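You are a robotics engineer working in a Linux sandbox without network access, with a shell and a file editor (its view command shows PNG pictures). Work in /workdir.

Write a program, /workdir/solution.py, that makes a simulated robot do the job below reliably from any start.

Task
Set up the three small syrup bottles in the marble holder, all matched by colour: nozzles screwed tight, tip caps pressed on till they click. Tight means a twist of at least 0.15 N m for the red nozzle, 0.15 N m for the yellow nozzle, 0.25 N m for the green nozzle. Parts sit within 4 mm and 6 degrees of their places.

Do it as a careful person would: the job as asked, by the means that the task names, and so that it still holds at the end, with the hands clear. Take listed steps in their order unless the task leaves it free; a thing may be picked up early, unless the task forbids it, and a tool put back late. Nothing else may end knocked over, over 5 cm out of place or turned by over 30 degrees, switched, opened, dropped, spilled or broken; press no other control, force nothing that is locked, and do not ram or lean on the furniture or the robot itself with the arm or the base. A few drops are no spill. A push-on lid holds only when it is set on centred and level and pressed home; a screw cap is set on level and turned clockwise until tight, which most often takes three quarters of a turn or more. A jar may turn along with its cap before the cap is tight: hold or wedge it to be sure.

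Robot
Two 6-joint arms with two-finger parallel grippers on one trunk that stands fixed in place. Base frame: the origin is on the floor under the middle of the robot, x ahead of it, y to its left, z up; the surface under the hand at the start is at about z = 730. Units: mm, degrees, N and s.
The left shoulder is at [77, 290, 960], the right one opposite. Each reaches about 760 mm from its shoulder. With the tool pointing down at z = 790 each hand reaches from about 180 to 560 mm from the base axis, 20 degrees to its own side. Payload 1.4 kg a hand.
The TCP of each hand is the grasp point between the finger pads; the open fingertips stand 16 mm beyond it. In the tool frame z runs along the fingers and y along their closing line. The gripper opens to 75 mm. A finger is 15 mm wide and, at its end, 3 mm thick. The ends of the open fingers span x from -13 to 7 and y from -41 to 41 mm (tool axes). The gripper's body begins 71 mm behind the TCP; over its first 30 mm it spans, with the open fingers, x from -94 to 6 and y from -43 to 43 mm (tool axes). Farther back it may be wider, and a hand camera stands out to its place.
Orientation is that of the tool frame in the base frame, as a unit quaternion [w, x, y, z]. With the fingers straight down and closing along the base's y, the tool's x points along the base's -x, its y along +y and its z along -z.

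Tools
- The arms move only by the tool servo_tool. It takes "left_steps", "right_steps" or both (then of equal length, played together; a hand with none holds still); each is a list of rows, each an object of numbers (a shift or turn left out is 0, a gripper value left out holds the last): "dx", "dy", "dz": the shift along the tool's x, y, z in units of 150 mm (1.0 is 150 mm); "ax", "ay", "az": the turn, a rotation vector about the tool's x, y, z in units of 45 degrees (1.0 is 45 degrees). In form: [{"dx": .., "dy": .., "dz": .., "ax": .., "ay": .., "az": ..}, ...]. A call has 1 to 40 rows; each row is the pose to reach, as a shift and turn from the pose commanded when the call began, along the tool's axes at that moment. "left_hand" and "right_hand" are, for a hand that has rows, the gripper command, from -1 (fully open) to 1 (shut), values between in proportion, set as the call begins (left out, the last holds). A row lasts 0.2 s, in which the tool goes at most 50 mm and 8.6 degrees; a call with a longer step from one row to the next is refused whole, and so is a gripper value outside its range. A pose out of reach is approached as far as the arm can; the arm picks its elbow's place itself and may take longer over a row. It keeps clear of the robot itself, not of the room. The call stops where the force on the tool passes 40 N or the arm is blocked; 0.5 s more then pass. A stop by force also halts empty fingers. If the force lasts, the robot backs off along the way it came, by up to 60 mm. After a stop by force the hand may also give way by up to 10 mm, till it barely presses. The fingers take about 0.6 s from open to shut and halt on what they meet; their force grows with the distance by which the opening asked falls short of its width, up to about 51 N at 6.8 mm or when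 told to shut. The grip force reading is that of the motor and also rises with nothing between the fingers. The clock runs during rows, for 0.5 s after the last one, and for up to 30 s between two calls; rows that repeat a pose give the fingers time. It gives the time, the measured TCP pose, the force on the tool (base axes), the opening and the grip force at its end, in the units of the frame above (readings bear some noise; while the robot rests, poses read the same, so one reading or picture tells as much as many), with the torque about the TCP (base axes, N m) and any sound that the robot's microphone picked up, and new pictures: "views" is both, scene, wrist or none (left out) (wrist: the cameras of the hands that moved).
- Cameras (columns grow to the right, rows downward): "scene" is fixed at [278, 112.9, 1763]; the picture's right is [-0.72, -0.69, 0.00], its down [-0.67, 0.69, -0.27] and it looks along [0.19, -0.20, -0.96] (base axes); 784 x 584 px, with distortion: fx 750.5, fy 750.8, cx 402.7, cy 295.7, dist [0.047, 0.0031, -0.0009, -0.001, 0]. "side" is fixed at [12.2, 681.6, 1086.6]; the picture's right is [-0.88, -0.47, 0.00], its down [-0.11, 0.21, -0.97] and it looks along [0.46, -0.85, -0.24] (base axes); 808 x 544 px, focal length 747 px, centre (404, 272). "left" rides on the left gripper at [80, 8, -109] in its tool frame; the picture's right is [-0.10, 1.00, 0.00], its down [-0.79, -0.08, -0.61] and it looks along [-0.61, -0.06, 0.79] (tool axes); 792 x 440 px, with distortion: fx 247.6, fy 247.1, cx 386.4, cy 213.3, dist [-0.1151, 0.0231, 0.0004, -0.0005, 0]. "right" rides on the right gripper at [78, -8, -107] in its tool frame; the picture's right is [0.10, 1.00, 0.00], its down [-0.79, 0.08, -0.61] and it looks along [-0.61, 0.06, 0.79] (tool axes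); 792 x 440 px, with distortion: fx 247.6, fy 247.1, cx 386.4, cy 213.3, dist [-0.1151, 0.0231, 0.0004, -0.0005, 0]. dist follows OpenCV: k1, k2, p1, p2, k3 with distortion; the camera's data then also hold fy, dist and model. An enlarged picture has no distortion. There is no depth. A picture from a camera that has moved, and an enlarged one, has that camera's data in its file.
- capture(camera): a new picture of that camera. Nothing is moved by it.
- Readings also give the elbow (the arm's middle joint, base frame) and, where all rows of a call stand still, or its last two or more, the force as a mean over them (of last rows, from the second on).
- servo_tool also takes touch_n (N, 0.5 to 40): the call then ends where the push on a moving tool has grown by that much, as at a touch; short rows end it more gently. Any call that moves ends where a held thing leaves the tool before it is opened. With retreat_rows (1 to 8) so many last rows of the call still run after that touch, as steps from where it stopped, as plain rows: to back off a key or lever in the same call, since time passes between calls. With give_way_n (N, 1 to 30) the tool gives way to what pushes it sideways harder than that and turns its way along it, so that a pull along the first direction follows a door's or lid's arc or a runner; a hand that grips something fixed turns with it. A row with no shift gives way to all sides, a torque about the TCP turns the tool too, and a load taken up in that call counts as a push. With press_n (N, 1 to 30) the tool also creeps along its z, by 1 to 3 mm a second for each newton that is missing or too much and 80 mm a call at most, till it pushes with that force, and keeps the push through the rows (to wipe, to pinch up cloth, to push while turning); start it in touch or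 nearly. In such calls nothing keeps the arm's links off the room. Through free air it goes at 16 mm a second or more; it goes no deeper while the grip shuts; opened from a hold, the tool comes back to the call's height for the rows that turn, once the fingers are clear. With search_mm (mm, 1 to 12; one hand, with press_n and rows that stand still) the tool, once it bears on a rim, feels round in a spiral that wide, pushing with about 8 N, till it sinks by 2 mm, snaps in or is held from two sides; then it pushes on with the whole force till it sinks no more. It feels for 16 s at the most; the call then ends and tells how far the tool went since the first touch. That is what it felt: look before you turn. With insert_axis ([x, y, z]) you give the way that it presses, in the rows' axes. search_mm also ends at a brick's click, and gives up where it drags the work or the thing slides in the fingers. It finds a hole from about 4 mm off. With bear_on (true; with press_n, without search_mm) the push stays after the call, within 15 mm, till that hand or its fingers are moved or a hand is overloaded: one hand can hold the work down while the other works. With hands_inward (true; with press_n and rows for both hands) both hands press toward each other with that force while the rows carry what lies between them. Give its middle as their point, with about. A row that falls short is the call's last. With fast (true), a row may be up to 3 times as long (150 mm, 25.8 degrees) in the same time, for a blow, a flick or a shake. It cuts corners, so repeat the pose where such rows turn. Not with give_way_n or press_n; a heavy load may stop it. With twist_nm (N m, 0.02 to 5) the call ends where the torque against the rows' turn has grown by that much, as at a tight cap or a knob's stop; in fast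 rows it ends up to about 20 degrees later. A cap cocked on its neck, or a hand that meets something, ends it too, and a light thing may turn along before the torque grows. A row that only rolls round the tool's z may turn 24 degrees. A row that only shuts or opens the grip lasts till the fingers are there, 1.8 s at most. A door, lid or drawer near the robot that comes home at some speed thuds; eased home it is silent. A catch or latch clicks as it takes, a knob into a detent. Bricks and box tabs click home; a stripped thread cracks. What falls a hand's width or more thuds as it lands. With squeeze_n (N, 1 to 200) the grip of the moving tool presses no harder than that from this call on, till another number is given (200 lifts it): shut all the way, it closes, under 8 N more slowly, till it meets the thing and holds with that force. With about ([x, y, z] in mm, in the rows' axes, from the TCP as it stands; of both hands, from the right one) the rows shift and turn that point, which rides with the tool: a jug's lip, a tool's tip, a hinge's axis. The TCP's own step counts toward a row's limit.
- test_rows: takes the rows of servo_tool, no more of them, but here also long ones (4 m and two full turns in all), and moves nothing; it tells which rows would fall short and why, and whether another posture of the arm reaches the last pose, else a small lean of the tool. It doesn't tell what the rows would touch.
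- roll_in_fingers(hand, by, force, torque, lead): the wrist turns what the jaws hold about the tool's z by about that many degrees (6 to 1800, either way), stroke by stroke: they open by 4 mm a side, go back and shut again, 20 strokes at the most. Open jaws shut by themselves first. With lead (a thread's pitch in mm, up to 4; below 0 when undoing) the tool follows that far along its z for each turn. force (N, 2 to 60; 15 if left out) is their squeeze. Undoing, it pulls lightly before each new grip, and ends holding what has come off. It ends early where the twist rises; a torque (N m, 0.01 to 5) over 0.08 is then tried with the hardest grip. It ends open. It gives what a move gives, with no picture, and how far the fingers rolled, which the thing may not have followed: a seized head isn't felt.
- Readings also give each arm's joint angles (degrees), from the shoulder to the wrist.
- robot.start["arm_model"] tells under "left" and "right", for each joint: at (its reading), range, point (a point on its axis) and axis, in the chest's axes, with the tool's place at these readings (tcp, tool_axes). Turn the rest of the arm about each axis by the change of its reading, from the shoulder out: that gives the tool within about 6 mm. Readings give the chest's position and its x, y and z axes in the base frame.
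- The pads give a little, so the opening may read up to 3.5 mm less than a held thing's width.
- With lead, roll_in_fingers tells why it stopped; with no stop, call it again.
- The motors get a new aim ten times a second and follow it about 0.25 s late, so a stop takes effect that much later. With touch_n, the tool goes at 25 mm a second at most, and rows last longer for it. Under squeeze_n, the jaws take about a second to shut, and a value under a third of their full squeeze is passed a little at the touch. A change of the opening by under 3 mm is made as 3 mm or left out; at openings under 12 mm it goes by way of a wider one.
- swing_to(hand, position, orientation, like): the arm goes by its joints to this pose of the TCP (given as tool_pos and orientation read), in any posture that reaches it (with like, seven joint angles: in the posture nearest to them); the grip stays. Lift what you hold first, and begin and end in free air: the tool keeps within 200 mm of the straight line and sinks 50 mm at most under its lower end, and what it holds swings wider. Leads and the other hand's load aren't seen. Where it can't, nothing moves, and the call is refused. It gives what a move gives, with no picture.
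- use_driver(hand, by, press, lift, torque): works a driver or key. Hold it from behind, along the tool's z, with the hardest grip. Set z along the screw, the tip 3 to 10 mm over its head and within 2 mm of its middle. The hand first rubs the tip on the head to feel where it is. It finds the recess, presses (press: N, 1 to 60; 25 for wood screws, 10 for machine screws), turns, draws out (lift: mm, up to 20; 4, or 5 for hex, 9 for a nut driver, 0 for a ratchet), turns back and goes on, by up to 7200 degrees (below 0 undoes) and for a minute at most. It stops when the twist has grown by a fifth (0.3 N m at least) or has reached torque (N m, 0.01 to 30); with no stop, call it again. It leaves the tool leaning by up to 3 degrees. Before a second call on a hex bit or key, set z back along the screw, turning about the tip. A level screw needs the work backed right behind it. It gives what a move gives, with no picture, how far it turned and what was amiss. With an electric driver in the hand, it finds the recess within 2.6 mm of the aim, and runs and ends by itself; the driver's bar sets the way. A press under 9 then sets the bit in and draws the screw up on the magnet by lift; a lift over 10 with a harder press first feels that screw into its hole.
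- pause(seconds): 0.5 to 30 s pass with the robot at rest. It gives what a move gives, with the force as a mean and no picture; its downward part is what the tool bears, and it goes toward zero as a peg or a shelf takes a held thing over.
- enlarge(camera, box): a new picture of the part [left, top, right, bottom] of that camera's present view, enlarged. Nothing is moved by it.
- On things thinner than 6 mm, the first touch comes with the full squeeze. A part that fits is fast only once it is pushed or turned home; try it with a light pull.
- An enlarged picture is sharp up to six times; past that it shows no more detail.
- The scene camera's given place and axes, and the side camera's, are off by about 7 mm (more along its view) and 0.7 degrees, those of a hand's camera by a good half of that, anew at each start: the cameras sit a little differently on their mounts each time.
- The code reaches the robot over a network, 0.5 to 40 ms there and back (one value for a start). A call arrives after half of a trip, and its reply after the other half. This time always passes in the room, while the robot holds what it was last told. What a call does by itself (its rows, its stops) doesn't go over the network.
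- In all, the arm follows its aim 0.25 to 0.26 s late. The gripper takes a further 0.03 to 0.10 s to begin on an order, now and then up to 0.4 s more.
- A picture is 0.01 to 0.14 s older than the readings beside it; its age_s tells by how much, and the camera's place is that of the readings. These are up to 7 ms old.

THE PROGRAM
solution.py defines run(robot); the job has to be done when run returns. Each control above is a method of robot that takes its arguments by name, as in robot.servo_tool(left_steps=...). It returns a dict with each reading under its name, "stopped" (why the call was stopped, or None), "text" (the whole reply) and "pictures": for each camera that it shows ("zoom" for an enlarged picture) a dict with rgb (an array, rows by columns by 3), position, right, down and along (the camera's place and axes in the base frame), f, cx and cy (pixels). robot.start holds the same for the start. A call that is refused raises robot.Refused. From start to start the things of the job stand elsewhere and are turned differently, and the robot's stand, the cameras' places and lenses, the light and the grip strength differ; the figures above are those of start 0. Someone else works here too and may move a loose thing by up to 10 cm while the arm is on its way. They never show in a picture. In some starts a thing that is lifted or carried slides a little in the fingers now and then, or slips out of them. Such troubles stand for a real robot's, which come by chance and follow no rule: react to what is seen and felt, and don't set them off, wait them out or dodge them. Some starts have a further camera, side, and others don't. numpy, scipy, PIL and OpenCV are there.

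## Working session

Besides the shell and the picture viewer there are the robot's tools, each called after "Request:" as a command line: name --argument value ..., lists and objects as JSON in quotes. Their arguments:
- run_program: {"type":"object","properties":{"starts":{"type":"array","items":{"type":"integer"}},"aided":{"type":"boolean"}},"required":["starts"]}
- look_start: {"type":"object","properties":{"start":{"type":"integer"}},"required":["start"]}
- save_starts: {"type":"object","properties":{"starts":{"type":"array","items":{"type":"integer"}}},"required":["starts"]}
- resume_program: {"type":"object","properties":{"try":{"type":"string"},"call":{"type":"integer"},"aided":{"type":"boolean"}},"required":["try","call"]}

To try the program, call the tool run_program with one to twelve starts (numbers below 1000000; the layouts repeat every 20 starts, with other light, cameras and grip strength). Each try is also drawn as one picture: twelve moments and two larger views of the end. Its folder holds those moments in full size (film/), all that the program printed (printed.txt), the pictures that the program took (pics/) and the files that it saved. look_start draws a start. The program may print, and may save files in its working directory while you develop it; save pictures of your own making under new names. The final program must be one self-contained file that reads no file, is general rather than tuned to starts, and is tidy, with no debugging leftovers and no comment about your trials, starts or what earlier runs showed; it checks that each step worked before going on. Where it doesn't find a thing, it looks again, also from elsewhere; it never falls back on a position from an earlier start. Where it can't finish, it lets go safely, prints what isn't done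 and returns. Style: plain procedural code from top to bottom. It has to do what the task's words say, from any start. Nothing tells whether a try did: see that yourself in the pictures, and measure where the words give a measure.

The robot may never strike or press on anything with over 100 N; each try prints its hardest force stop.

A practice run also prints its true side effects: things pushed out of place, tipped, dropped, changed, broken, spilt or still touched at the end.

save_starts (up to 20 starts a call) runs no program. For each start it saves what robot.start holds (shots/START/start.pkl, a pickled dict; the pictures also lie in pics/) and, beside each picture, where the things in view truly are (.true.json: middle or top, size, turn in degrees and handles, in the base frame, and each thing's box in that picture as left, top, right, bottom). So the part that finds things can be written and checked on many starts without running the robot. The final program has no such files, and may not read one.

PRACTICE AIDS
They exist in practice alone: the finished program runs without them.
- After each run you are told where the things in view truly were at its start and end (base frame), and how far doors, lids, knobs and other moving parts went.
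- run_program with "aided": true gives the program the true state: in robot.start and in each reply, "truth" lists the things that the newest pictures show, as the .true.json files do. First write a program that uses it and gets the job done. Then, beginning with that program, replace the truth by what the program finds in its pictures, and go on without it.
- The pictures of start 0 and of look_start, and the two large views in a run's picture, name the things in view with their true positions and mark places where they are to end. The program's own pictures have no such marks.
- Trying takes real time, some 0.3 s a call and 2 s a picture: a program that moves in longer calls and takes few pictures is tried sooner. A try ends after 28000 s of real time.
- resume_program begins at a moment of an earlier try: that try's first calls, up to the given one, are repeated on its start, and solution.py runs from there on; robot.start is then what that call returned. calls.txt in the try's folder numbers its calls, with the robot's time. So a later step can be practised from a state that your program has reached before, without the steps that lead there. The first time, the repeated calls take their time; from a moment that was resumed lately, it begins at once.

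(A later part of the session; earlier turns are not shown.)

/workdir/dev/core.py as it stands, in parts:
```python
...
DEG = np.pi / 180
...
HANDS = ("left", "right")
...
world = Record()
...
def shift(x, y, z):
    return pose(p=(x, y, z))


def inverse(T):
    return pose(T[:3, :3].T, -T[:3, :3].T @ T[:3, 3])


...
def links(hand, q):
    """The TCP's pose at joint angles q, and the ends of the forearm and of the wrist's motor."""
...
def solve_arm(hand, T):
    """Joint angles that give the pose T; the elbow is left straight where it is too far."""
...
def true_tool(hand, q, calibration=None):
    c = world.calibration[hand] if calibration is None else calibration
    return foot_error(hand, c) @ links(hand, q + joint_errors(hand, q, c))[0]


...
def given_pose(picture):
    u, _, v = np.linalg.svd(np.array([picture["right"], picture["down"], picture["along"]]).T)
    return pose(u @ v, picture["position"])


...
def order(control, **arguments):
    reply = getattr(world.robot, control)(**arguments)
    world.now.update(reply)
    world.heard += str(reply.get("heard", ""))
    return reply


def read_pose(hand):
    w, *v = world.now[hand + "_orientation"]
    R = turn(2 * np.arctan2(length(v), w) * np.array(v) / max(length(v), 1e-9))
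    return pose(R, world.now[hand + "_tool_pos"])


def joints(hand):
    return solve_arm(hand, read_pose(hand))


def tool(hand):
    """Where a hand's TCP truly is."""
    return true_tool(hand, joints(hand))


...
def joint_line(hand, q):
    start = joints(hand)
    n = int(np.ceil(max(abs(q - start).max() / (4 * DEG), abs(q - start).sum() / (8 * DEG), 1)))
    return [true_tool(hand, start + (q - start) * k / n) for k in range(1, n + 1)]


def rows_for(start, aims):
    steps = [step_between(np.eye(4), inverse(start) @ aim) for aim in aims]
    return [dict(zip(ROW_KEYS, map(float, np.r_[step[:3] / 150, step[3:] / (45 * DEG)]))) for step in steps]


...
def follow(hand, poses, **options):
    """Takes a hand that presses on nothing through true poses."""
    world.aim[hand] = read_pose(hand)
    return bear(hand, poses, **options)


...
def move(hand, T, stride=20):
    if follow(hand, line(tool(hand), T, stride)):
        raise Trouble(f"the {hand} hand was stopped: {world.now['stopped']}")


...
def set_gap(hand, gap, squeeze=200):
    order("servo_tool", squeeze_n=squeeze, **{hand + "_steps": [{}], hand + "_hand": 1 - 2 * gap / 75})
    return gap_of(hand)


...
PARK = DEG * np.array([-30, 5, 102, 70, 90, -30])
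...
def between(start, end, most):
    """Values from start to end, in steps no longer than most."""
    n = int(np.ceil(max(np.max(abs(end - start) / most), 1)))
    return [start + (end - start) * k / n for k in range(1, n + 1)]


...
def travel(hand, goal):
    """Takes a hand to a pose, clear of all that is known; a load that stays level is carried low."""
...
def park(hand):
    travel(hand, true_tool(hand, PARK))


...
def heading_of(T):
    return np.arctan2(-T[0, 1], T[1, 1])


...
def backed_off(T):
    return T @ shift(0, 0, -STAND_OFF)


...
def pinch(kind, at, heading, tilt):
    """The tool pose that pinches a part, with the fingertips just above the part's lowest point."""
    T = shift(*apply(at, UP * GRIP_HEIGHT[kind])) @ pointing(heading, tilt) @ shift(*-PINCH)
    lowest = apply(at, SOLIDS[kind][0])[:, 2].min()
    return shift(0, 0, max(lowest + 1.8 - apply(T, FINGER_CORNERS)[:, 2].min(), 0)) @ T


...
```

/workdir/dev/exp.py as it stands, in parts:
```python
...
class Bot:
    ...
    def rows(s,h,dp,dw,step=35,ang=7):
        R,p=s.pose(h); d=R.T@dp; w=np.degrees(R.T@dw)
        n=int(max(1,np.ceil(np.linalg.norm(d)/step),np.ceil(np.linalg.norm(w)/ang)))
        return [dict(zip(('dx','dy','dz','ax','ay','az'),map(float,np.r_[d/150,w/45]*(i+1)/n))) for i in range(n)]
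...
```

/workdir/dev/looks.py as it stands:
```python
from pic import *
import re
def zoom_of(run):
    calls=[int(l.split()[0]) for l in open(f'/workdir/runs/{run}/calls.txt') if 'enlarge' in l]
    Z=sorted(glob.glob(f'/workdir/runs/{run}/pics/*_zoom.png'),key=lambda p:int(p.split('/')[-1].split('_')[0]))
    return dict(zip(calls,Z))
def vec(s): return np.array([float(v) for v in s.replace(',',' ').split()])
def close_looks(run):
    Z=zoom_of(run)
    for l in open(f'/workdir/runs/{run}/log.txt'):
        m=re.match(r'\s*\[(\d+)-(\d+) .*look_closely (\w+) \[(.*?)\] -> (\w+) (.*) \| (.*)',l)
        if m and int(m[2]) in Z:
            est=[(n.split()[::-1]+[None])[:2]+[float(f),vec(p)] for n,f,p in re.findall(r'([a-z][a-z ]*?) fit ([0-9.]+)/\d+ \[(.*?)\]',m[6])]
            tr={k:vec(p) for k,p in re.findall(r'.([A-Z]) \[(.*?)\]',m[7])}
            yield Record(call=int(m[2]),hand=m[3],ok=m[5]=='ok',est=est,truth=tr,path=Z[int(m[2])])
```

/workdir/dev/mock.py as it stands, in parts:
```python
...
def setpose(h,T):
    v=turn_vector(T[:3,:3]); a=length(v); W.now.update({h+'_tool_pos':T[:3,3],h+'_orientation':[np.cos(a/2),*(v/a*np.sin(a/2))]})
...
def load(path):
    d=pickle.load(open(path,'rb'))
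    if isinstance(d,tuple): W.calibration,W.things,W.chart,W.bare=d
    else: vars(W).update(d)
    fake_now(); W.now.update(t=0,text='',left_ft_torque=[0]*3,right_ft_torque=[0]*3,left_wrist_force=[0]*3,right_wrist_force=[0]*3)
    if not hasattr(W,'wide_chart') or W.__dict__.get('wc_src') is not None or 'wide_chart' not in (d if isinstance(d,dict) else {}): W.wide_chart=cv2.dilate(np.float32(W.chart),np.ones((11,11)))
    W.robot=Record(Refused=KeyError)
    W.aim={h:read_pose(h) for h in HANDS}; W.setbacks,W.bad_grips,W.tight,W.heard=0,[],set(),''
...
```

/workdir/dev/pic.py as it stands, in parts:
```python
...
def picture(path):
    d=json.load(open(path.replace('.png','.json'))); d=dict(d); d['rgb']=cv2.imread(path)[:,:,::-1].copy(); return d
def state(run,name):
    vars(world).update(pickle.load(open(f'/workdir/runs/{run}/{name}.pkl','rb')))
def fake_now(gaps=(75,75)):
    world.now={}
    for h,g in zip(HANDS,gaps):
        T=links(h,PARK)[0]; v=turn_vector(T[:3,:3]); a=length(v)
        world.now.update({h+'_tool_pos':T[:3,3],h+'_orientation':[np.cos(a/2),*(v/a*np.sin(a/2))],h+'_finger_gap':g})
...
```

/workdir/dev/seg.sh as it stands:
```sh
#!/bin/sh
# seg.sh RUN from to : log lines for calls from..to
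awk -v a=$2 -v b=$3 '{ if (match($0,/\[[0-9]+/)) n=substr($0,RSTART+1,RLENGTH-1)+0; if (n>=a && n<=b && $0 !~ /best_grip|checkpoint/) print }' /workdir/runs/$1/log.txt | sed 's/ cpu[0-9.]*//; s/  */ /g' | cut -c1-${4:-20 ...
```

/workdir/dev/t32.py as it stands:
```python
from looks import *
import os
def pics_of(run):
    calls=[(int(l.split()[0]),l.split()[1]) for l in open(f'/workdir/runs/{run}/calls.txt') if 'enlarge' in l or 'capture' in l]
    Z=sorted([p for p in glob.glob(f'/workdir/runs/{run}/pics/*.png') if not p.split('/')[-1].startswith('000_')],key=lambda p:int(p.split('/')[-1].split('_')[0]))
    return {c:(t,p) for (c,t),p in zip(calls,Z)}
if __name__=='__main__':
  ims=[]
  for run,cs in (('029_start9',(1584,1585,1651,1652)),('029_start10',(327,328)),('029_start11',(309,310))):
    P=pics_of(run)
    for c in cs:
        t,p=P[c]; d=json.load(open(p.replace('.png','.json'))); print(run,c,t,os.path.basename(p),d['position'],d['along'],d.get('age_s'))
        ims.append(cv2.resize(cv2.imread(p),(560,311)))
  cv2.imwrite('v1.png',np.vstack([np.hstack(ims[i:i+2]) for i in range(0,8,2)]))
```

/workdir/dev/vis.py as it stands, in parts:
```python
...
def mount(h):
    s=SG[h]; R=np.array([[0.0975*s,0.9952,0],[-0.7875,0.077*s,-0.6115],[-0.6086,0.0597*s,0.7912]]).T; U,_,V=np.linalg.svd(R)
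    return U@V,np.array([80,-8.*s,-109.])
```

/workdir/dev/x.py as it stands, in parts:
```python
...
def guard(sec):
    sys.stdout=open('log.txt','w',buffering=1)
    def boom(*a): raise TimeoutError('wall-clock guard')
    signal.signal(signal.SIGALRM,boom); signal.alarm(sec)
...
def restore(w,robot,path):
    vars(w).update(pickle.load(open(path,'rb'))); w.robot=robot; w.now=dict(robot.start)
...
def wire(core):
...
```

View /workdir/dev/v1.png

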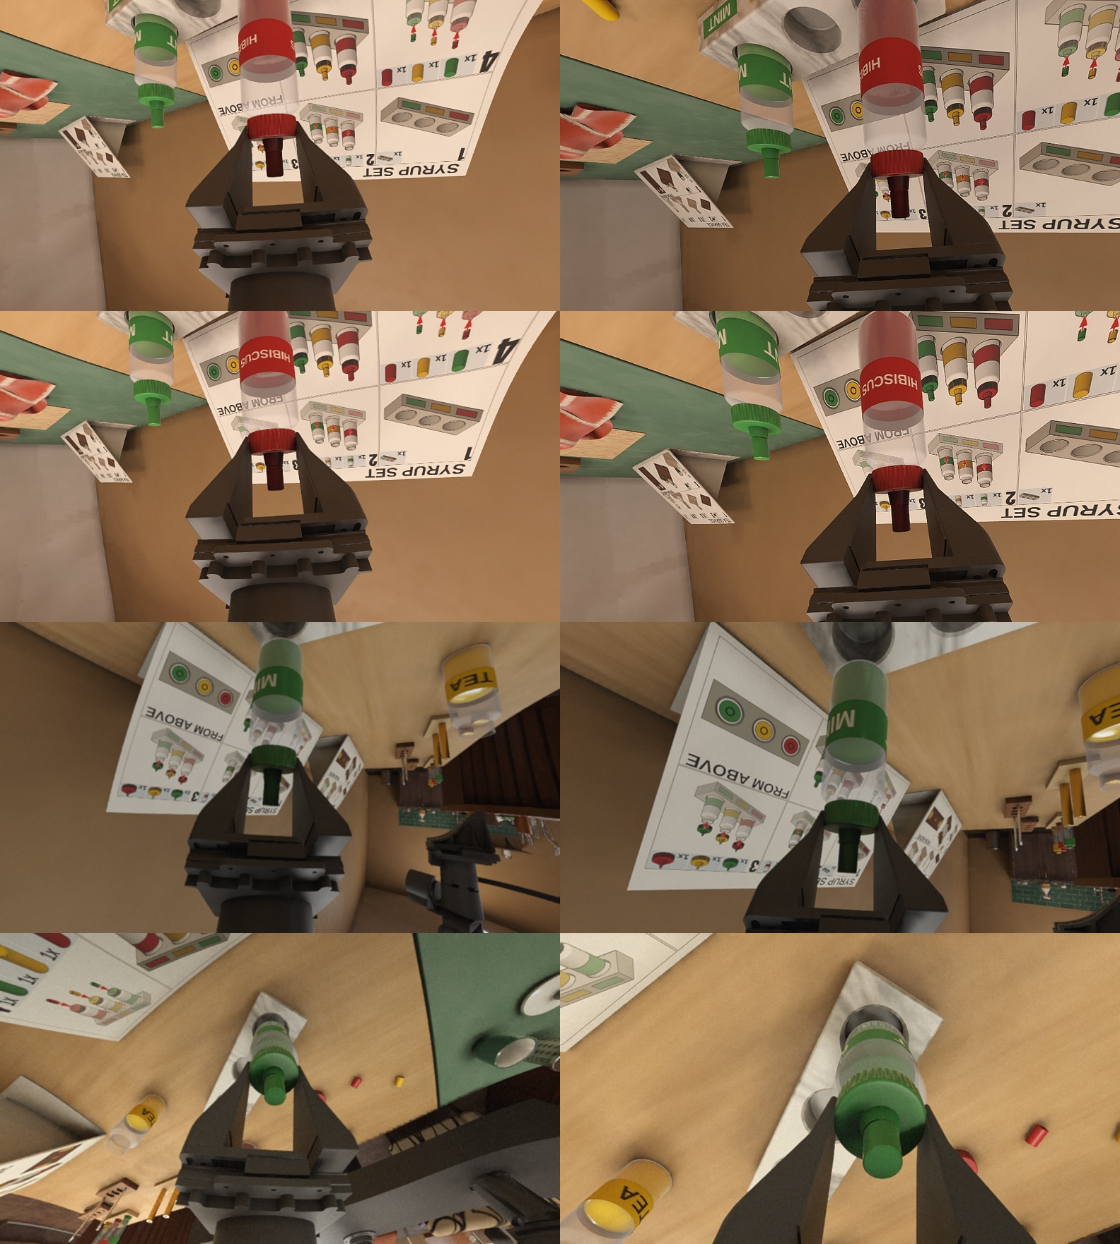

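```bash
cd /workdir/dev; cat > t33.py <<'E'
from t32 import *
ims=[]
for run,cs in (('029_start10',(636,637,1708,1709)),('029_start14',(331,332))):
    P=pics_of(run)
    for c in cs:
        t,p=P[c]; ims.append(cv2.resize(cv2.imread(p),(560,311)))
cv2.imwrite('v1.png',np.vstack([np.hstack(ims[i:i+2]) for i in range(0,len(ims),2)]))
for k in range(1,36):
    try: d=pickle.load(open(f'../runs/029_start10/c{k}.pkl','rb'))
    except Exception: break
    t=d['things'].get(('cap','yellow')); print(k,d['calls'],t and (t.at[:3,3].round(),t.at[:3,2].round(2),round(t.fit,2)),end='; ')
print(d['wood'])
E
python t33.py
```

```text
1 32 (array([ 524., -154.,  736.]), array([ 0.95, -0.3 , -0.  ]), np.float64(0.77)); 2 83 (array([ 531., -155.,  736.]), array([ 0.96, -0.27, -0.  ]), np.float64(0.77)); 3 174 (array([ 531., -155.,  736.]), array([ 0.96, -0.27, -0.  ]), np.float64(0.77)); 4 226 (array([ 531., -155.,  736.]), array([ 0.96, -0.27, -0.  ]), np.float64(0.77)); 5 266 (array([ 525., -154.,  736.]), array([ 0.96, -0.27, -0.  ]), np.float64(0.86)); 6 311 (array([ 525., -154.,  736.]), array([ 0.96, -0.27, -0.  ]), np.float64(0.86)); 7 328 (array([ 525., -154.,  736.]), array([ 0.96, -0.27, -0.  ]), np.float64(0.86)); 8 374 (array([ 524., -155.,  736.]), array([ 0.96, -0.28, -0.  ]), np.float64(0.84)); 9 454 (array([ 524., -155.,  736.]), array([ 0.96, -0.28, -0.  ]), np.float64(0.84)); 10 496 (array([ 524., -155.,  736.]), array([ 0.96, -0.29, -0.  ]), np.float64(0.84)); 11 529 (array([ 524., -155.,  736.]), array([ 0.96, -0.29, -0.  ]), np.float64(0.84)); 12 622 (array([ 524., -155.,  736.]), array([ 0.96, -0.29, -0.  ]), np.float64(0.84)); 13 637 (array([ 554., -147.,  737.]), array([ 0.97, -0.23,  0.  ]), np.float64(0.0)); 14 677 (array([ 523., -154.,  736.]), array([-0.95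,  0.31,  0.  ]), np.float64(0.0)); 15 724 (array([ 523., -154.,  736.]), array([-0.95,  0.31,  0.  ]), np.float64(0.0)); 16 848 (array([ 523., -154.,  736.]), array([-0.95,  0.31,  0.  ]), np.float64(0.0)); 17 1070 (array([ 523., -154.,  736.]), array([-0.95,  0.31,  0.  ]), np.float64(0.0)); 18 1119 (array([ 524., -155.,  736.]), array([-0.97,  0.25,  0.  ]), np.float64(0.88)); 19 1147 (array([ 524., -155.,  736.]), array([-0.97,  0.25,  0.  ]), np.float64(0.88)); 20 1193 (array([ 524., -155.,  736.]), array([-0.97,  0.26,  0.  ]), np.float64(0.84)); 21 1234 (array([ 527., -160.,  736.]), array([-0.96,  0.28,  0.  ]), np.float64(0.84)); 22 1255 (array([ 569., -148.,  737.]), array([ 0.98, -0.21, -0.  ]), np.float64(0.0)); 23 1296 (array([ 524., -155.,  737.]), array([ 0.97, -0.25, -0.  ]), np.float64(0.0)); 24 1308 (array([ 540., -152.,  737.]), array([ 0.97, -0.25, -0.  ]), np.float64(0.0)); 25 1348 (array([ 523., -154.,  736.]), array([-0.97,  0.25,  0.  ]), np.float64(0.29)); 26 1569 (array([ 523., -154.,  736.]), array([-0.97,  0.25,  0.  ]), np.float64(0.29)); 27 1619 (array([ 524., -154.,  736.]), array([-0.97,  0.25,  0.  ]), np.float64(0.86)); 28 1635 (array([ 524., -154.,  736.]), array([-0.97,  0.25,  0.  ]), np.float64(0.86)); 29 1683 (array([ 524., -154.,  736.]), array([-0.97,  0.26,  0.  ]), np.float64(0.88)); 30 1709 (array([ 526., -156.,  737.]), array([-0.97,  0.24,  0.  ]), np.float64(0.0)); 31 1750 (array([ 523., -154.,  737.]), array([-0.96,  0.27,  0.  ]), np.float64(0.8)); 32 1801 (array([2., 0., 8.]), array([-1.  , -0.  , -0.09]), np.float64(0.74)); 33 1893 (array([ 260., -140.,  736.]), array([0.24, 0.97, 0.  ]), np.float64(0.96)); 34 1915 (array([ 260., -140.,  736.]), array([0.24, 0.97, 0.  ]), np.float64(0.96)); 35 1962 (array([ 260., -141.,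  736.]), array([0.19, 0.98, 0.  ]), np.float64(0.9)); {'left': array([162.27, 125.69,  84.9 ], dtype=float32), 'right': array([150.49, 121.5 ,  82.78], dtype=float32)}
```

View /workdir/dev/v1.png

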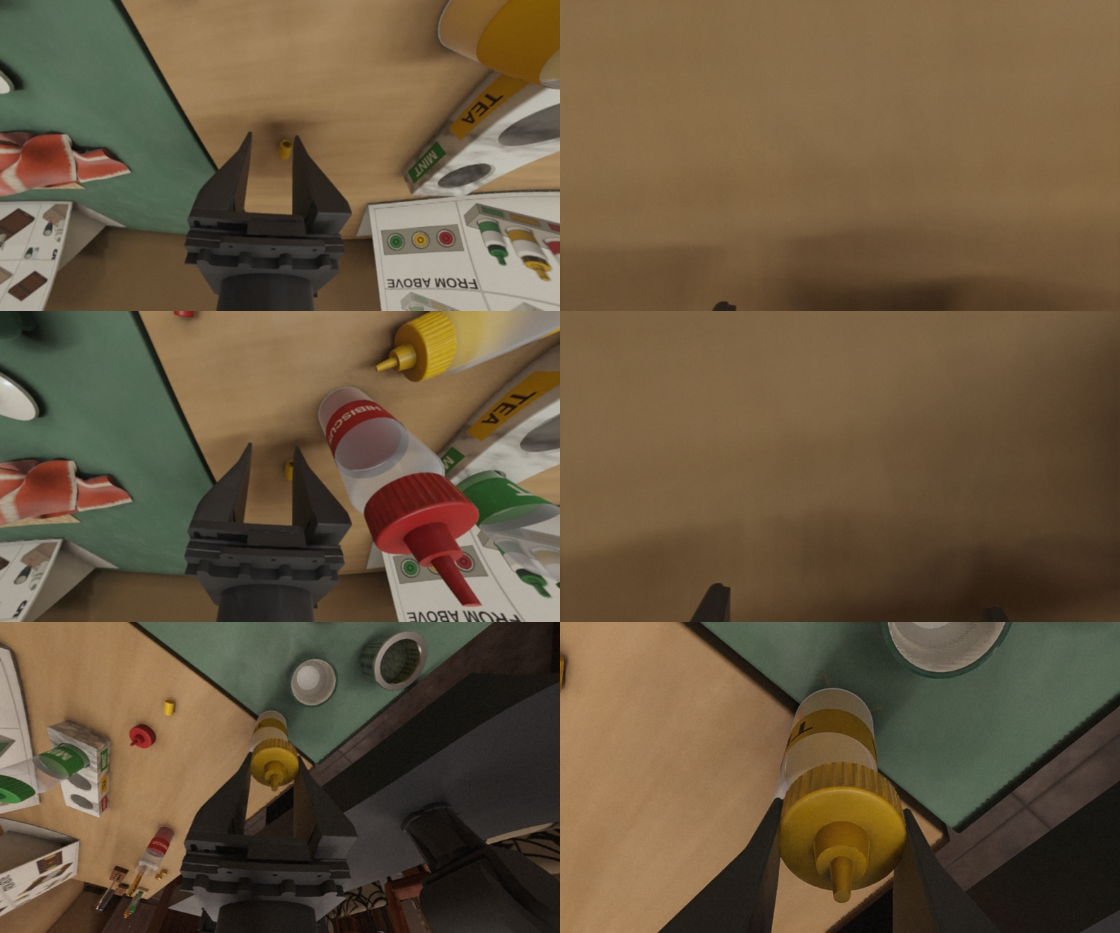

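```bash
cd /workdir/dev; cat > t34.py <<'E'
from t32 import *
state('029_start10','c12'); fake_now()
print({h:(world.calibration[h][:6]/DEG).round(1) for h in HANDS})
P=pics_of('029_start10')
for c in sorted(P):
    if 622<c<638 or 1234<c<1256 or 1683<c<1710:
        t,p=P[c]; d=picture(p); setpose('right',given_pose(d)@inverse(world.mount['right'])); T=tool('right')
        print(c,t,os.path.basename(p),T[:3,3].round(1),'tilt %.1f head %.0f'%(np.degrees(np.arccos(-T[2,2])),heading_of(T)/DEG),(joints('right')/DEG).round(1),d.get('age_s'))
E
python t34.py; cd ..; sh dev/seg.sh 029_start10 622 637 200;  grep -n "best_grip yellow cap" runs/029_start10/log.txt | grep "\[62[2-9]\|\[63" | tail -3 | cut -c1-200
```

```text
{'left': array([-0. ,  0.3,  0.5,  1.9,  2. , -0.2]), 'right': array([ 0.4,  0.1, -0.1, -6. , -0.2,  2.7])}
630 890.9 679_right.png [ 524.4 -155.4  801.4] tilt 6.6 head -16 [14.6 66.4 42.4 71.2 92.4 28.6] 0.027
636 898.1 685_right.png [ 543.9 -141.2  801.5] tilt 16.0 head -13 [17.3 62.1 50.8 59.  97.5 27.5] 0.038
637 898.5 686_zoom.png [ 541.2 -142.1  796.3] tilt 15.4 head -13 [17.3 62.4 51.4 58.7 97.5 27.5] 0.042
1240 1678.6 1301_right.png [ 505.  -151.3  792.8] tilt 25.1 head -16 [ 19.7  45.5  85.5  34.2 104.4  30.9] 0.02
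1241 1678.7 1302_zoom.png [ 505.  -151.3  792.8] tilt 25.1 head -16 [ 19.7  45.5  85.5  34.2 104.4  30.9] 0.023
1247 1688.9 1308_right.png [ 514.6 -156.1  788.1] tilt 4.5 head -14 [15.1 68.2 42.2 72.3 92.8 26.5] 0.022
1254 1702.8 1315_right.png [ 572.7 -164.1  810.7] tilt 21.3 head 78 [ 12.6  67.2  39.   68.2  72.  -66.1] 0.038
1255 1703.3 1316_zoom.png [ 569.4 -164.9  803.8] tilt 20.8 head 78 [ 12.6  67.7  39.3  68.3  72.  -66.1] 0.026
1687 2275.1 1753_right.png [ 505.8 -147.4  797.2] tilt 25.8 head -15 [ 20.1  44.9  85.7  33.7 104.4  30.2] 0.049
1688 2275.2 1754_zoom.png [ 505.8 -147.8  797.4] tilt 25.8 head -15 [ 20.1  44.9  85.7  33.7 104.4  30.2] 0.036
1694 2285.2 1760_right.png [ 518.8 -151.8  790.8] tilt 5.5 head -14 [15.4 67.9 42.1 71.4 92.7 26.8] 0.024
1701 2297.8 1768_right.png [ 559.3 -172.8  794.8] tilt 24.5 head -102 [  2.1  59.9  65.7  53.6  66.3 103.4] 0.022
1708 2309.5 1775_right.png [ 525.9 -153.5  795.6] tilt 6.0 head -14 [14.8 68.9 38.9 72.7 92.1 26.5] 0.026
1709 2309.7 1776_zoom.png [ 525.6 -153.7  796.9] tilt 6.1 head -14 [14.8 68.7 39.1 72.7 92.1 26.5] 0.05
 [622-622 t876] take yellow cap [409.7 -18.2 873.6] True -> False 
 [623-629 t891] travel right [ 519.7 -153.5 794.6] -> None 
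 [630-630 t891] seek [1] holder -> False 
 [630-630 t891] seek [1] yellow cap -> True 
 [631-635 t898] travel right [ 540.6 -144. 795.5] -> None 
 [636-636 t898] seek [1] holder -> False 
 [636-636 t898] seek [1] yellow cap -> False 
 [636-637 t898] look_closely right ['yellow cap'] -> RAISED yellow cap fit 0.00/66 [ 554.4 -147.3 737.1] | yC [515, -161, 737] y-14 t90
 [622-637 t898] take yellow cap [ 480. -180. 735.5] -> RAISED 
 [622-637 t898] move_over yellow cap [ 480. -180. 730.] -> RAISED 
[622-637 t898] press_cap_on yellow nozzle yellow bottle yellow cap -> RAISED 
Setback: the yellow cap isn't seen where it should be
[637-645 t908] back_out -> None 
212: [622-622 t876 cpu0.5] best_grip yellow cap [409.7 -18.2 873.6] True -> right cost 26 head -17 tilt -5 
213:   [622-622 t876 cpu0.1] best_grip yellow cap [ 480.  -180.   735.5] False -> right cost 9 head -17 tilt 5 
217:   [630-630 t891 cpu0.4] best_grip yellow cap [ 480.  -180.   735.5] False -> right cost 11 head -13 tilt 15 
```

```bash
cd /workdir; cat > solution.py <<'E'
import sys; sys.path.insert(0,'/workdir/dev')
from x import *
import core; wire(core)
from core import *
import json
def watch(hand,tag,n=9):
    ims=[];rows=[]
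    for i in range(n):
        r=core.order('capture',camera=hand); p=r['pictures'][hand]
        ims.append(np.float32(cv2.cvtColor(p['rgb'],cv2.COLOR_RGB2GRAY)[:170,150:650])); rows.append((world.now['t'],tool(hand)[:3,3],joints(hand)/DEG,np.array(p['position']),world.now[hand+'_wrist_force']))
        if i==0: print([k for k in r if 'tool_pos' in k])
        if i<5:
            t0=time.process_time()
            while time.process_time()-t0<0.1: pass
        else: core.order('pause',seconds=0.5 if i<7 else 1.5)
    w=cv2.createHanningWindow((500,170),cv2.CV_32F)
    for im,(t,p,q,c,F) in zip(ims,rows): print(tag,'t %.2f'%t,p.round(1),q.round(1),'cam',c,'shift',np.round(cv2.phaseCorrelate(ims[-1].copy(),im.copy(),w)[0],1),F)
def run(robot):
    guard(500)
    k=9 if any(t['name']=='syrup holder' and t['centre'][0]>600 for t in robot.start['truth']) else 10
    restore(world,robot,f'/workdir/runs/029_start{k}/c1.pkl'); world.calls=0; world.aim={h:read_pose(h) for h in HANDS}
    core.is_in_reach=lambda *a:True
    for h in HANDS: follow(h,joint_line(h,PARK))
    if k==10:
        hand='right'; cap=world.things['cap','yellow']; set_gap(hand,38)
        for tilt in (5,15):
            core.travel(hand,backed_off(pinch('cap',shift(20*(tilt>5),0,0)@cap.at,-17*DEG,tilt*DEG))); watch(hand,'tilt%d'%tilt)
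        park(hand)
        q0=DEG*np.array([10,25,80,70,90,-100]); follow(hand,joint_line(hand,q0))
        for end in (50,75,85,100):
            path=between(q0,q0+DEG*np.array([0,0,0,0,0,100+end]),6*DEG); aims=[links(hand,q)[0] for q in path]
            try: print(end,robot.test_rows(**{hand+'_steps':rows_for(read_pose(hand),aims)})['text'][:200])
            except robot.Refused as e: print(end,'REFUSED',str(e)[:200])
    else:
        hand='left'; d=json.load(open('/workdir/runs/029_start9/pics/1649_left.json'))
        T=given_pose(d)@inverse(world.mount[hand]); T=true_tool(hand,solve_arm(hand,T)); T[:3,3]=(674.7,65.1,903.1)
        core.travel(hand,T); watch(hand,'far')
        core.move(hand,shift(0,0,20)@tool(hand)); watch(hand,'up')
E
```

```text
(no output)
```

Request:
run_program --starts '[9,10]' --aided true

```text
start 9: the program ran to its end; ended at 29 s after 30 calls; force stops 0; side effects: none; picture: runs/030_start9/film.png
truly, at the start (base frame, mm): syrup holder middle [672.0, -14.0, 748.0], turned -92.0 degrees; small hibiscus syrup bottle middle [451.0, 123.0, 790.0], turned -58.0 degrees; small tea syrup bottle middle [434.0, 268.0, 790.0], turned 106.0 degrees; small mint syrup bottle middle [571.0, 59.0, 790.0], turned -10.0 degrees; red nozzle middle [502.0, -210.0, 749.0], turned -84.0 degrees; red tip cap middle [374.0, -70.0, 737.0], turned 27.0 degrees; yellow nozzle middle [369.0, -16.0, 749.0], turned 46.0 degrees; yellow tip cap middle [574.0, -162.0, 737.0], turned 145.0 degrees; green nozzle middle [483.0, -107.0, 749.0], turned 104.0 degrees; green tip cap middle [576.0, -49.0, 737.0], turned -46.0 degrees; little cup middle [427.0, -405.0, 755.0], turned -90.0 degrees; timer pillar middle [434.0, 385.0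, 787.0], turned -90.0 degrees; infuser basket middle [374.0, -485.0, 757.0], turned -90.0 degrees; thumb nut middle [362.0, 395.0, 738.0], turned -90.0 degrees; little teapot lid middle [477.0, -485.0, 746.0], turned -90.0 degrees; peg board middle [434.0, 420.0, 747.0], turned -90.0 degrees
truly, at the end (base frame, mm): syrup holder middle [672.0, -14.0, 748.0], turned -92.0 degrees; small hibiscus syrup bottle middle [451.0, 123.0, 790.0], turned -58.0 degrees; small tea syrup bottle middle [434.0, 268.0, 790.0], turned 106.0 degrees; small mint syrup bottle middle [571.0, 59.0, 790.0], turned -10.0 degrees; red nozzle middle [502.0, -210.0, 749.0], turned -84.0 degrees; red tip cap middle [374.0, -70.0, 737.0], turned 27.0 degrees; yellow nozzle middle [369.0, -16.0, 749.0], turned 46.0 degrees; yellow tip cap middle [574.0, -162.0, 737.0], turned 145.0 degrees; green nozzle middle [483.0, -107.0, 749.0], turned 104.0 degrees; green tip cap middle [576.0, -49.0, 737.0], turned -46.0 degrees; leaflet middle [847.0, 86.0, 863.0], turned -94.0 degrees; infuser basket middle [374.0, -485.0, 757.0], turned -90.0 degrees; little cup middle [427.0, -405.0, 755.0], turned -90.0 degrees; little teapot middle [417.0, -580.0, 771.0], turned 0.0 degrees; little teapot lid middle [477.0, -485.0, 746.0], turned -90.0 degrees; napkin middle [602.0, -554.0, 752.0], its own corners [[653.0, -463.0, 735.0], [600.0, -521.0, 731.0], [559.0, -632.0, 731.0], [635.0, -545.0, 760.0]], 17% lying open

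start 10: the program ran to its end; ended at 44 s after 37 calls; force stops 0; side effects: none; picture: runs/030_start10/film.png
truly, at the start (base frame, mm): syrup holder middle [472.0, 47.0, 748.0], turned -9.0 degrees; small hibiscus syrup bottle middle [267.0, 165.0, 790.0], turned 133.0 degrees; small tea syrup bottle middle [352.0, 228.0, 790.0], turned -166.0 degrees; small mint syrup bottle middle [420.0, 161.0, 790.0], turned -88.0 degrees; red nozzle middle [300.0, -210.0, 749.0], turned 96.0 degrees; red tip cap middle [358.0, -212.0, 737.0], turned 104.0 degrees; yellow nozzle middle [399.0, -143.0, 749.0], turned -35.0 degrees; yellow tip cap middle [515.0, -161.0, 737.0], turned -14.0 degrees; green nozzle middle [385.0, -54.0, 749.0], turned 154.0 degrees; green tip cap middle [463.0, -83.0, 737.0], turned 120.0 degrees; little teapot middle [317.0, -530.0, 771.0], turned 0.0 degrees; infuser basket middle [274.0, -435.0, 757.0], turned -90.0 degrees; little cup middle [327.0, -355.0, 755.0], turned -90.0 degrees; little teapot lid middle [377.0, -435.0, 746.0], turned -90.0 degrees; napkin middle [502.0, -504.0, 752.0], its own corners [[553.0, -413.0, 735.0], [500.0, -471.0, 731.0], [459.0, -582.0, 731.0], [535.0, -495.0, 760.0]], 17% lying open; timer pillar middle [334.0, 435.0, 787.0], turned -90.0 degrees
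truly, at the end (base frame, mm): syrup holder middle [472.0, 47.0, 748.0], turned -9.0 degrees; small hibiscus syrup bottle middle [267.0, 165.0, 790.0], turned 133.0 degrees; small tea syrup bottle middle [352.0, 228.0, 790.0], turned -166.0 degrees; small mint syrup bottle middle [420.0, 161.0, 790.0], turned -88.0 degrees; red nozzle middle [300.0, -210.0, 749.0], turned 96.0 degrees; red tip cap middle [358.0, -212.0, 737.0], turned 104.0 degrees; yellow nozzle middle [399.0, -143.0, 749.0], turned -35.0 degrees; yellow tip cap middle [515.0, -161.0, 737.0], turned -14.0 degrees; green nozzle middle [385.0, -54.0, 749.0], turned 154.0 degrees; green tip cap middle [463.0, -83.0, 737.0], turned 120.0 degrees; timer pillar middle [334.0, 435.0, 787.0], turned -90.0 degrees; timer pillar middle [334.0, 505.0, 787.0], turned -90.0 degrees; thumb nut middle [262.0, 445.0, 738.0], turned -90.0 degrees; peg board middle [334.0, 470.0, 747.0], turned -90.0 degrees; thumb nut middle [262.0, 520.0, 738.0], turned -90.0 degrees; little cup middle [327.0, -355.0, 755.0], turned -90.0 degrees
```

```bash
cd /workdir; cat runs/030_start10/log.txt runs/030_start9/log.txt | cut -c1-220
```

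```text
[3-4 t15 cpu0.3] travel right [ 519.6 -153.2  794.7] -> None 
[]
tilt5 t 14.90 [ 528.9 -152.1  807.7] [14.9 66.8 40.3 72.1 92.8 29.6] cam [ 438.  -146.5  914.6] shift [-4.8 -8.8] [0.5, 0.2, -0.3]
tilt5 t 14.90 [ 528.9 -152.1  807.7] [14.9 66.8 40.3 72.1 92.8 29.6] cam [ 437.9 -147.4  915.9] shift [-4.  -7.2] [0.5, 0.2, -0.3]
tilt5 t 14.90 [ 528.9 -152.1  807.7] [14.9 66.8 40.3 72.1 92.8 29.6] cam [ 437.4 -147.6  914.4] shift [-1.7 -1. ] [0.5, 0.2, -0.3]
tilt5 t 14.90 [ 528.9 -152.1  807.7] [14.9 66.8 40.3 72.1 92.8 29.6] cam [ 436.8 -147.8  912.4] shift [2.1 7.1] [0.5, 0.2, -0.3]
tilt5 t 14.90 [ 528.9 -152.1  807.7] [14.9 66.8 40.3 72.1 92.8 29.6] cam [ 435.4 -148.1  911.1] shift [ 5.1 13.2] [0.5, 0.2, -0.3]
tilt5 t 14.90 [ 528.9 -152.1  807.7] [14.9 66.8 40.3 72.1 92.8 29.6] cam [ 434.3 -148.3  910.8] shift [ 4.9 12.1] [0.5, 0.2, -0.3]
tilt5 t 16.50 [ 524.6 -154.   802.9] [14.8 67.4 40.2 72.9 92.8 29.5] cam [ 435.7 -148.   912.4] shift [0.  0.3] [-7.3, -1.0, -0.4]
tilt5 t 17.60 [ 524.6 -154.   803. ] [14.8 67.2 40.6 72.6 92.8 29.6] cam [ 435.7 -148.   912.4] shift [-0.   0.2] [-5.2, -1.8, 0.0]
tilt5 t 19.60 [ 524.7 -154.   803. ] [14.8 67.2 40.5 72.7 92.8 29.6] cam [ 435.8 -148.   912.3] shift [0. 0.] [-5.3, -1.4, 0.4]
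[17-18 t27 cpu0.1] travel right [ 529.9 -150.2  794.1] -> None 
[]
tilt15 t 26.90 [ 527.3 -149.6  791.5] [16.9 59.1 58.8 56.  98.1 30.6] cam [ 424.8 -139.7  884.9] shift [53.9 42.5] [-4.4, -1.6, -0.3]
tilt15 t 26.90 [ 527.3 -149.6  791.5] [16.9 59.1 58.8 56.  98.1 30.6] cam [ 424.1 -140.   886.8] shift [ 61.3 -30.4] [-4.4, -1.6, -0.3]
tilt15 t 26.90 [ 527.3 -149.6  791.5] [16.9 59.1 58.8 56.  98.1 30.6] cam [ 423.9 -139.9  887.4] shift [-3.2  1.4] [-4.4, -1.6, -0.3]
tilt15 t 26.90 [ 527.3 -149.6  791.5] [16.9 59.1 58.8 56.  98.1 30.6] cam [ 423.9 -139.9  887.5] shift [-96.7  31.1] [-4.4, -1.6, -0.3]
tilt15 t 26.90 [ 527.3 -149.6  791.5] [16.9 59.1 58.8 56.  98.1 30.6] cam [ 423.7 -140.   887.4] shift [-55.8  -8.4] [-4.4, -1.6, -0.3]
tilt15 t 26.90 [ 527.3 -149.6  791.5] [16.9 59.1 58.8 56.  98.1 30.6] cam [ 423.7 -140.   887.5] shift [ 42.5 -69.4] [-4.4, -1.6, -0.3]
tilt15 t 28.50 [ 525.4 -149.9  793.3] [17.  58.9 58.8 56.6 98.2 30.6] cam [ 423.6 -140.   887.4] shift [11.7 36.7] [-4.7, -1.8, -0.3]
tilt15 t 29.50 [ 527.7 -149.4  795.3] [16.9 59.  58.2 56.7 98.1 30.5] cam [ 425.2 -139.5  888.5] shift [0.  0.1] [-6.4, -2.5, 1.1]
tilt15 t 31.60 [ 527.8 -149.2  795.4] [17.  58.9 58.3 56.7 98.2 30.6] cam [ 425.3 -139.4  888.4] shift [0. 0.] [-5.3, -1.6, 1.2]
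[31-32 t39 cpu0.1] travel right [ 290.3 -462.9  967.6] -> None 
50 every row is in reach
75 every row is in reach
85 right hand would fall short: row 31 (row 31: joint 6 at its end (1 is at the shoulder); short by 3.0 mm and 145.0 degrees; another posture of the arm reaches the last pose)
100 right hand would fall short: row 31, 32, 33, 34 (row 31: joint 6 at its end (1 is at the shoulder); short by 2.0 mm and 148.0 degrees; another posture of the arm reaches the last pose)
[2-3 t14 cpu0.1] travel left [674.7  65.1 903.1] -> None 
[]
far t 14.30 [661.6  70.3 894.4] [20.8 72.4 19.4 47.  88.8 -3.2] cam [544.2 131.2 912.4] shift [-120.9  -34.9] [-2.8, 1.3, 0.2]
far t 14.30 [661.6  70.3 894.4] [20.8 72.4 19.4 47.  88.8 -3.2] cam [545.4 130.6 915.7] shift [-49.7 -59. ] [-2.8, 1.3, 0.2]
far t 14.30 [661.6  70.3 894.4] [20.8 72.4 19.4 47.  88.8 -3.2] cam [546.8 130.1 917.8] shift [-80.5   6.2] [-2.8, 1.3, 0.2]
far t 14.30 [661.6  70.3 894.4] [20.8 72.4 19.4 47.  88.8 -3.2] cam [546.7 130.1 917.5] shift [-10.1 -75.4] [-2.8, 1.3, 0.2]
far t 14.30 [661.6  70.3 894.4] [20.8 72.4 19.4 47.  88.8 -3.2] cam [546.4 130.3 917. ] shift [-37.3 -54.3] [-2.8, 1.3, 0.2]
far t 14.30 [661.6  70.3 894.4] [20.8 72.4 19.4 47.  88.8 -3.2] cam [546.4 130.3 917.1] shift [-39.5 -53.2] [-2.8, 1.3, 0.2]
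far t 16.00 [663.9  69.9 900.1] [20.8 72.4 18.6 46.9 88.7 -3.2] cam [546.3 131.1 915. ] shift [-0.3 -3.7] [2.9, -1.0, 0.7]
far t 17.10 [663.6  70.  897. ] [20.8 71.7 20.7 45.7 88.7 -3.2] cam [545.4 130.9 912.7] shift [-0.   0.1] [0.5, -0.4, 0.2]
far t 19.10 [663.6  70.  897.1] [20.8 71.7 20.6 45.7 88.7 -3.2] cam [545.4 130.9 912.7] shift [0. 0.] [0.9, 0.6, -0.6]
[]
up t 21.90 [663.5  69.9 926.5] [20.8 69.8 18.8 47.5 88.7 -3.3] cam [545.4 131.1 936.7] shift [ 1.2 15.7] [-1.2, 1.2, 0.5]
up t 21.90 [663.5  69.9 926.5] [20.8 69.8 18.8 47.5 88.7 -3.3] cam [543.5 132.  933.8] shift [ 1.3 16.3] [-1.2, 1.2, 0.5]
up t 21.90 [663.5  69.9 926.5] [20.8 69.8 18.8 47.5 88.7 -3.3] cam [543.3 132.  934. ] shift [ 0.8 11. ] [-1.2, 1.2, 0.5]
up t 21.90 [663.5  69.9 926.5] [20.8 69.8 18.8 47.5 88.7 -3.3] cam [544.3 131.6 936.9] shift [0.2 6.1] [-1.2, 1.2, 0.5]
up t 21.90 [663.5  69.9 926.5] [20.8 69.8 18.8 47.5 88.7 -3.3] cam [546.  131.5 939.8] shift [0.1 1.7] [-1.2, 1.2, 0.5]
up t 21.90 [663.5  69.9 926.5] [20.8 69.8 18.8 47.5 88.7 -3.3] cam [544.8 131.7 938.8] shift [0.2 4.4] [-1.2, 1.2, 0.5]
up t 23.60 [662.   70.8 926.5] [20.7 69.8 18.7 48.1 88.7 -3.2] cam [544.1 131.9 938.2] shift [0.  0.3] [-2.3, 0.7, 0.9]
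up t 24.70 [662.1  70.7 926.6] [20.7 69.6 19.1 47.8 88.5 -3.2] cam [544.2 131.9 938.3] shift [-0.   0.2] [-2.5, 1.7, 0.1]
up t 26.70 [662.1  70.7 926.7] [20.7 69.6 18.9 47.9 88.5 -3.2] cam [544.2 131.8 938.4] shift [0. 0.] [-2.9, 0.9, 0.3]
```

```bash
cd /workdir
grep -o "^ *\*\?\[[0-9-]*\|-H \[[^]]*\] y[-0-9]*\|yN \[[^]]*\] y[-0-9]* t[0-9]*" runs/029_start10/log.txt | awk '/^ *\*?\[/{n=$0} /^-H/{if($0!=h)print n,$0;h=$0} /^yN/{if($0!=y)print n,$0;y=$0}' | tail -12; grep -n "!\[" runs/029_start10/log.txt | cut -c1-200 | head -20; sh dev/seg.sh 029_start10 1119 1147 200 | tail -12; sh dev/seg.sh 029_start10 1296 1320 200
```

```text
  *[605 yN [399, -24, 857] y-142 t1
  *[606 yN [399, -25, 857] y-144 t1
  *[607 yN [399, -25, 857] y-146 t1
  *[608 yN [399, -25, 857] y-148 t1
  *[609 yN [399, -25, 857] y-151 t1
  *[610 yN [399, -25, 857] y-153 t1
  *[611 yN [399, -25, 857] y-154 t1
  *[612 yN [400, -25, 857] y-157 t1
  *[613 yN [400, -24, 857] y-160 t1
  *[614 yN [401, -24, 857] y-160 t1
  *[1794 yN [407, -72, 754] y-162 t90
 [2017-2018 -H [474, 69, 748] y-22
103:   ![307] heard: snap
479:   ![1145] right hand out of reach, approached as far as the arm can: row 1 (row 1: joint 4 at its end (1 is at the shoulder); short by 6.0 mm and 2.0 degrees)
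834:   ![1911] right hand out of reach, approached as far as the arm can: row 3 (row 3: joint 4 at its end (1 is at the shoulder); short by 14.0 mm and 4.0 degrees)
836:   ![1913] right hand out of reach, approached as far as the arm can: row 1 (row 1: joint 4 at its end (1 is at the shoulder); short by 9.0 mm and 4.0 degrees)
875:   ![1999] heard: snap
 [1134-1135 t1520] look_closely right ['red nozzle'] -> ok red nozzle fit 0.56/90 [ 462.5 -101.1 835.6] | rN [454, -110, 857] y8 t0
 *[1135] sighted fit 0.74 q7 -9 red cap [512.9 -97.2 903.1] tilt 6.1 F [1.4 0.8 0.5] Mz -0.04 gap 12.9 rN [454, -110, 857] y8 t0 rC [504, -101, 907] y-69 t6
 [1136-1137 t1522] look_closely right ['red nozzle'] -> ok red nozzle fit 0.71/86 [ 463.8 -103.1 833.6] | rN [454, -110, 857] y8 t0
 [1137-1142 t1525] line_up red cap -10 [ 463.8 -103.1 874.7] -> None err [0.4 0.2 3.5]
 *[1142] cap lined q7 -1 red cap [ 463.7 -103.4 881.2] tilt 1.8 F [-0.8 0. 1.4] Mz 0.00 gap 12.9 rN [454, -110, 857] y8 t0 rC [455, -108, 887] y-69 t1
 *[1143] press lag -11 q7 -1 red cap [ 462.3 -104.2 870.4] tilt 3.1 F [ 0.8 -0.6 2.7] Mz 0.00 gap 12.9 rN [453, -108, 857] y8 t1 rC [453, -108, 876] y-68 t2
 *[1144] press lag -7 q7 -2 red cap [ 465.4 -103. 870.2] tilt 2.3 F [1. 0.8 5.5] Mz -0.07 gap 12.9 rN [456, -108, 857] y8 t1 rC [457, -108, 875] y-68 t2
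 ![1145] right hand out of reach, approached as far as the arm can: row 1 (row 1: joint 4 at its end (1 is at the shoulder); short by 6.0 mm and 2.0 degrees)
 *[1145] press lag -3 q7 -2 red cap [ 465.3 -103.1 870.3] tilt 2.3 F [ 0.9 -0.5 5.9] Mz -0.01 gap 12.9 rN [456, -108, 857] y8 t1 rC [457, -108, 875] y-68 t2
[1119-1147 t1529] press_cap_on red nozzle red bottle red cap -> RAISED 
Setback: the right hand can't bring the red cap to its place
[1147-1161 t1553] back_out -> None 
 [1296-1296 t1780] seek [10] yellow cap -> True 
 [1296-1296 t1780] take yellow cap [406. -16.9 874. ] True -> False 
 [1297-1301 t1792] travel right [ 519.6 -153.5 795.7] -> None 
 [1302-1302 t1792] seek [1] holder -> True 
 [1302-1302 t1792] seek [1] red nozzle -> False 
 [1302-1302 t1792] seek [1] yellow cap -> True 
 [1303-1308 t1805] travel right [ 538.2 -160.6 795.9] -> RAISED 
 [1296-1308 t1805] take yellow cap [ 480. -240. 736.6] -> RAISED 
 [1296-1308 t1805] move_over yellow cap [ 480. -240. 730.] -> RAISED 
[1296-1308 t1805] press_cap_on yellow nozzle yellow bottle yellow cap -> RAISED 
Setback: the right hand was stopped on its way: out of reach
 [1312-1314 t1810] travel left [285.8 454.6 964.7] -> None 
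 [1314-1316 t1815] travel right [ 290.3 -462.9 967.6] -> None 
[1308-1316 t1815] back_out -> None 
[1316-1348 t1881] look_again -> None 
```

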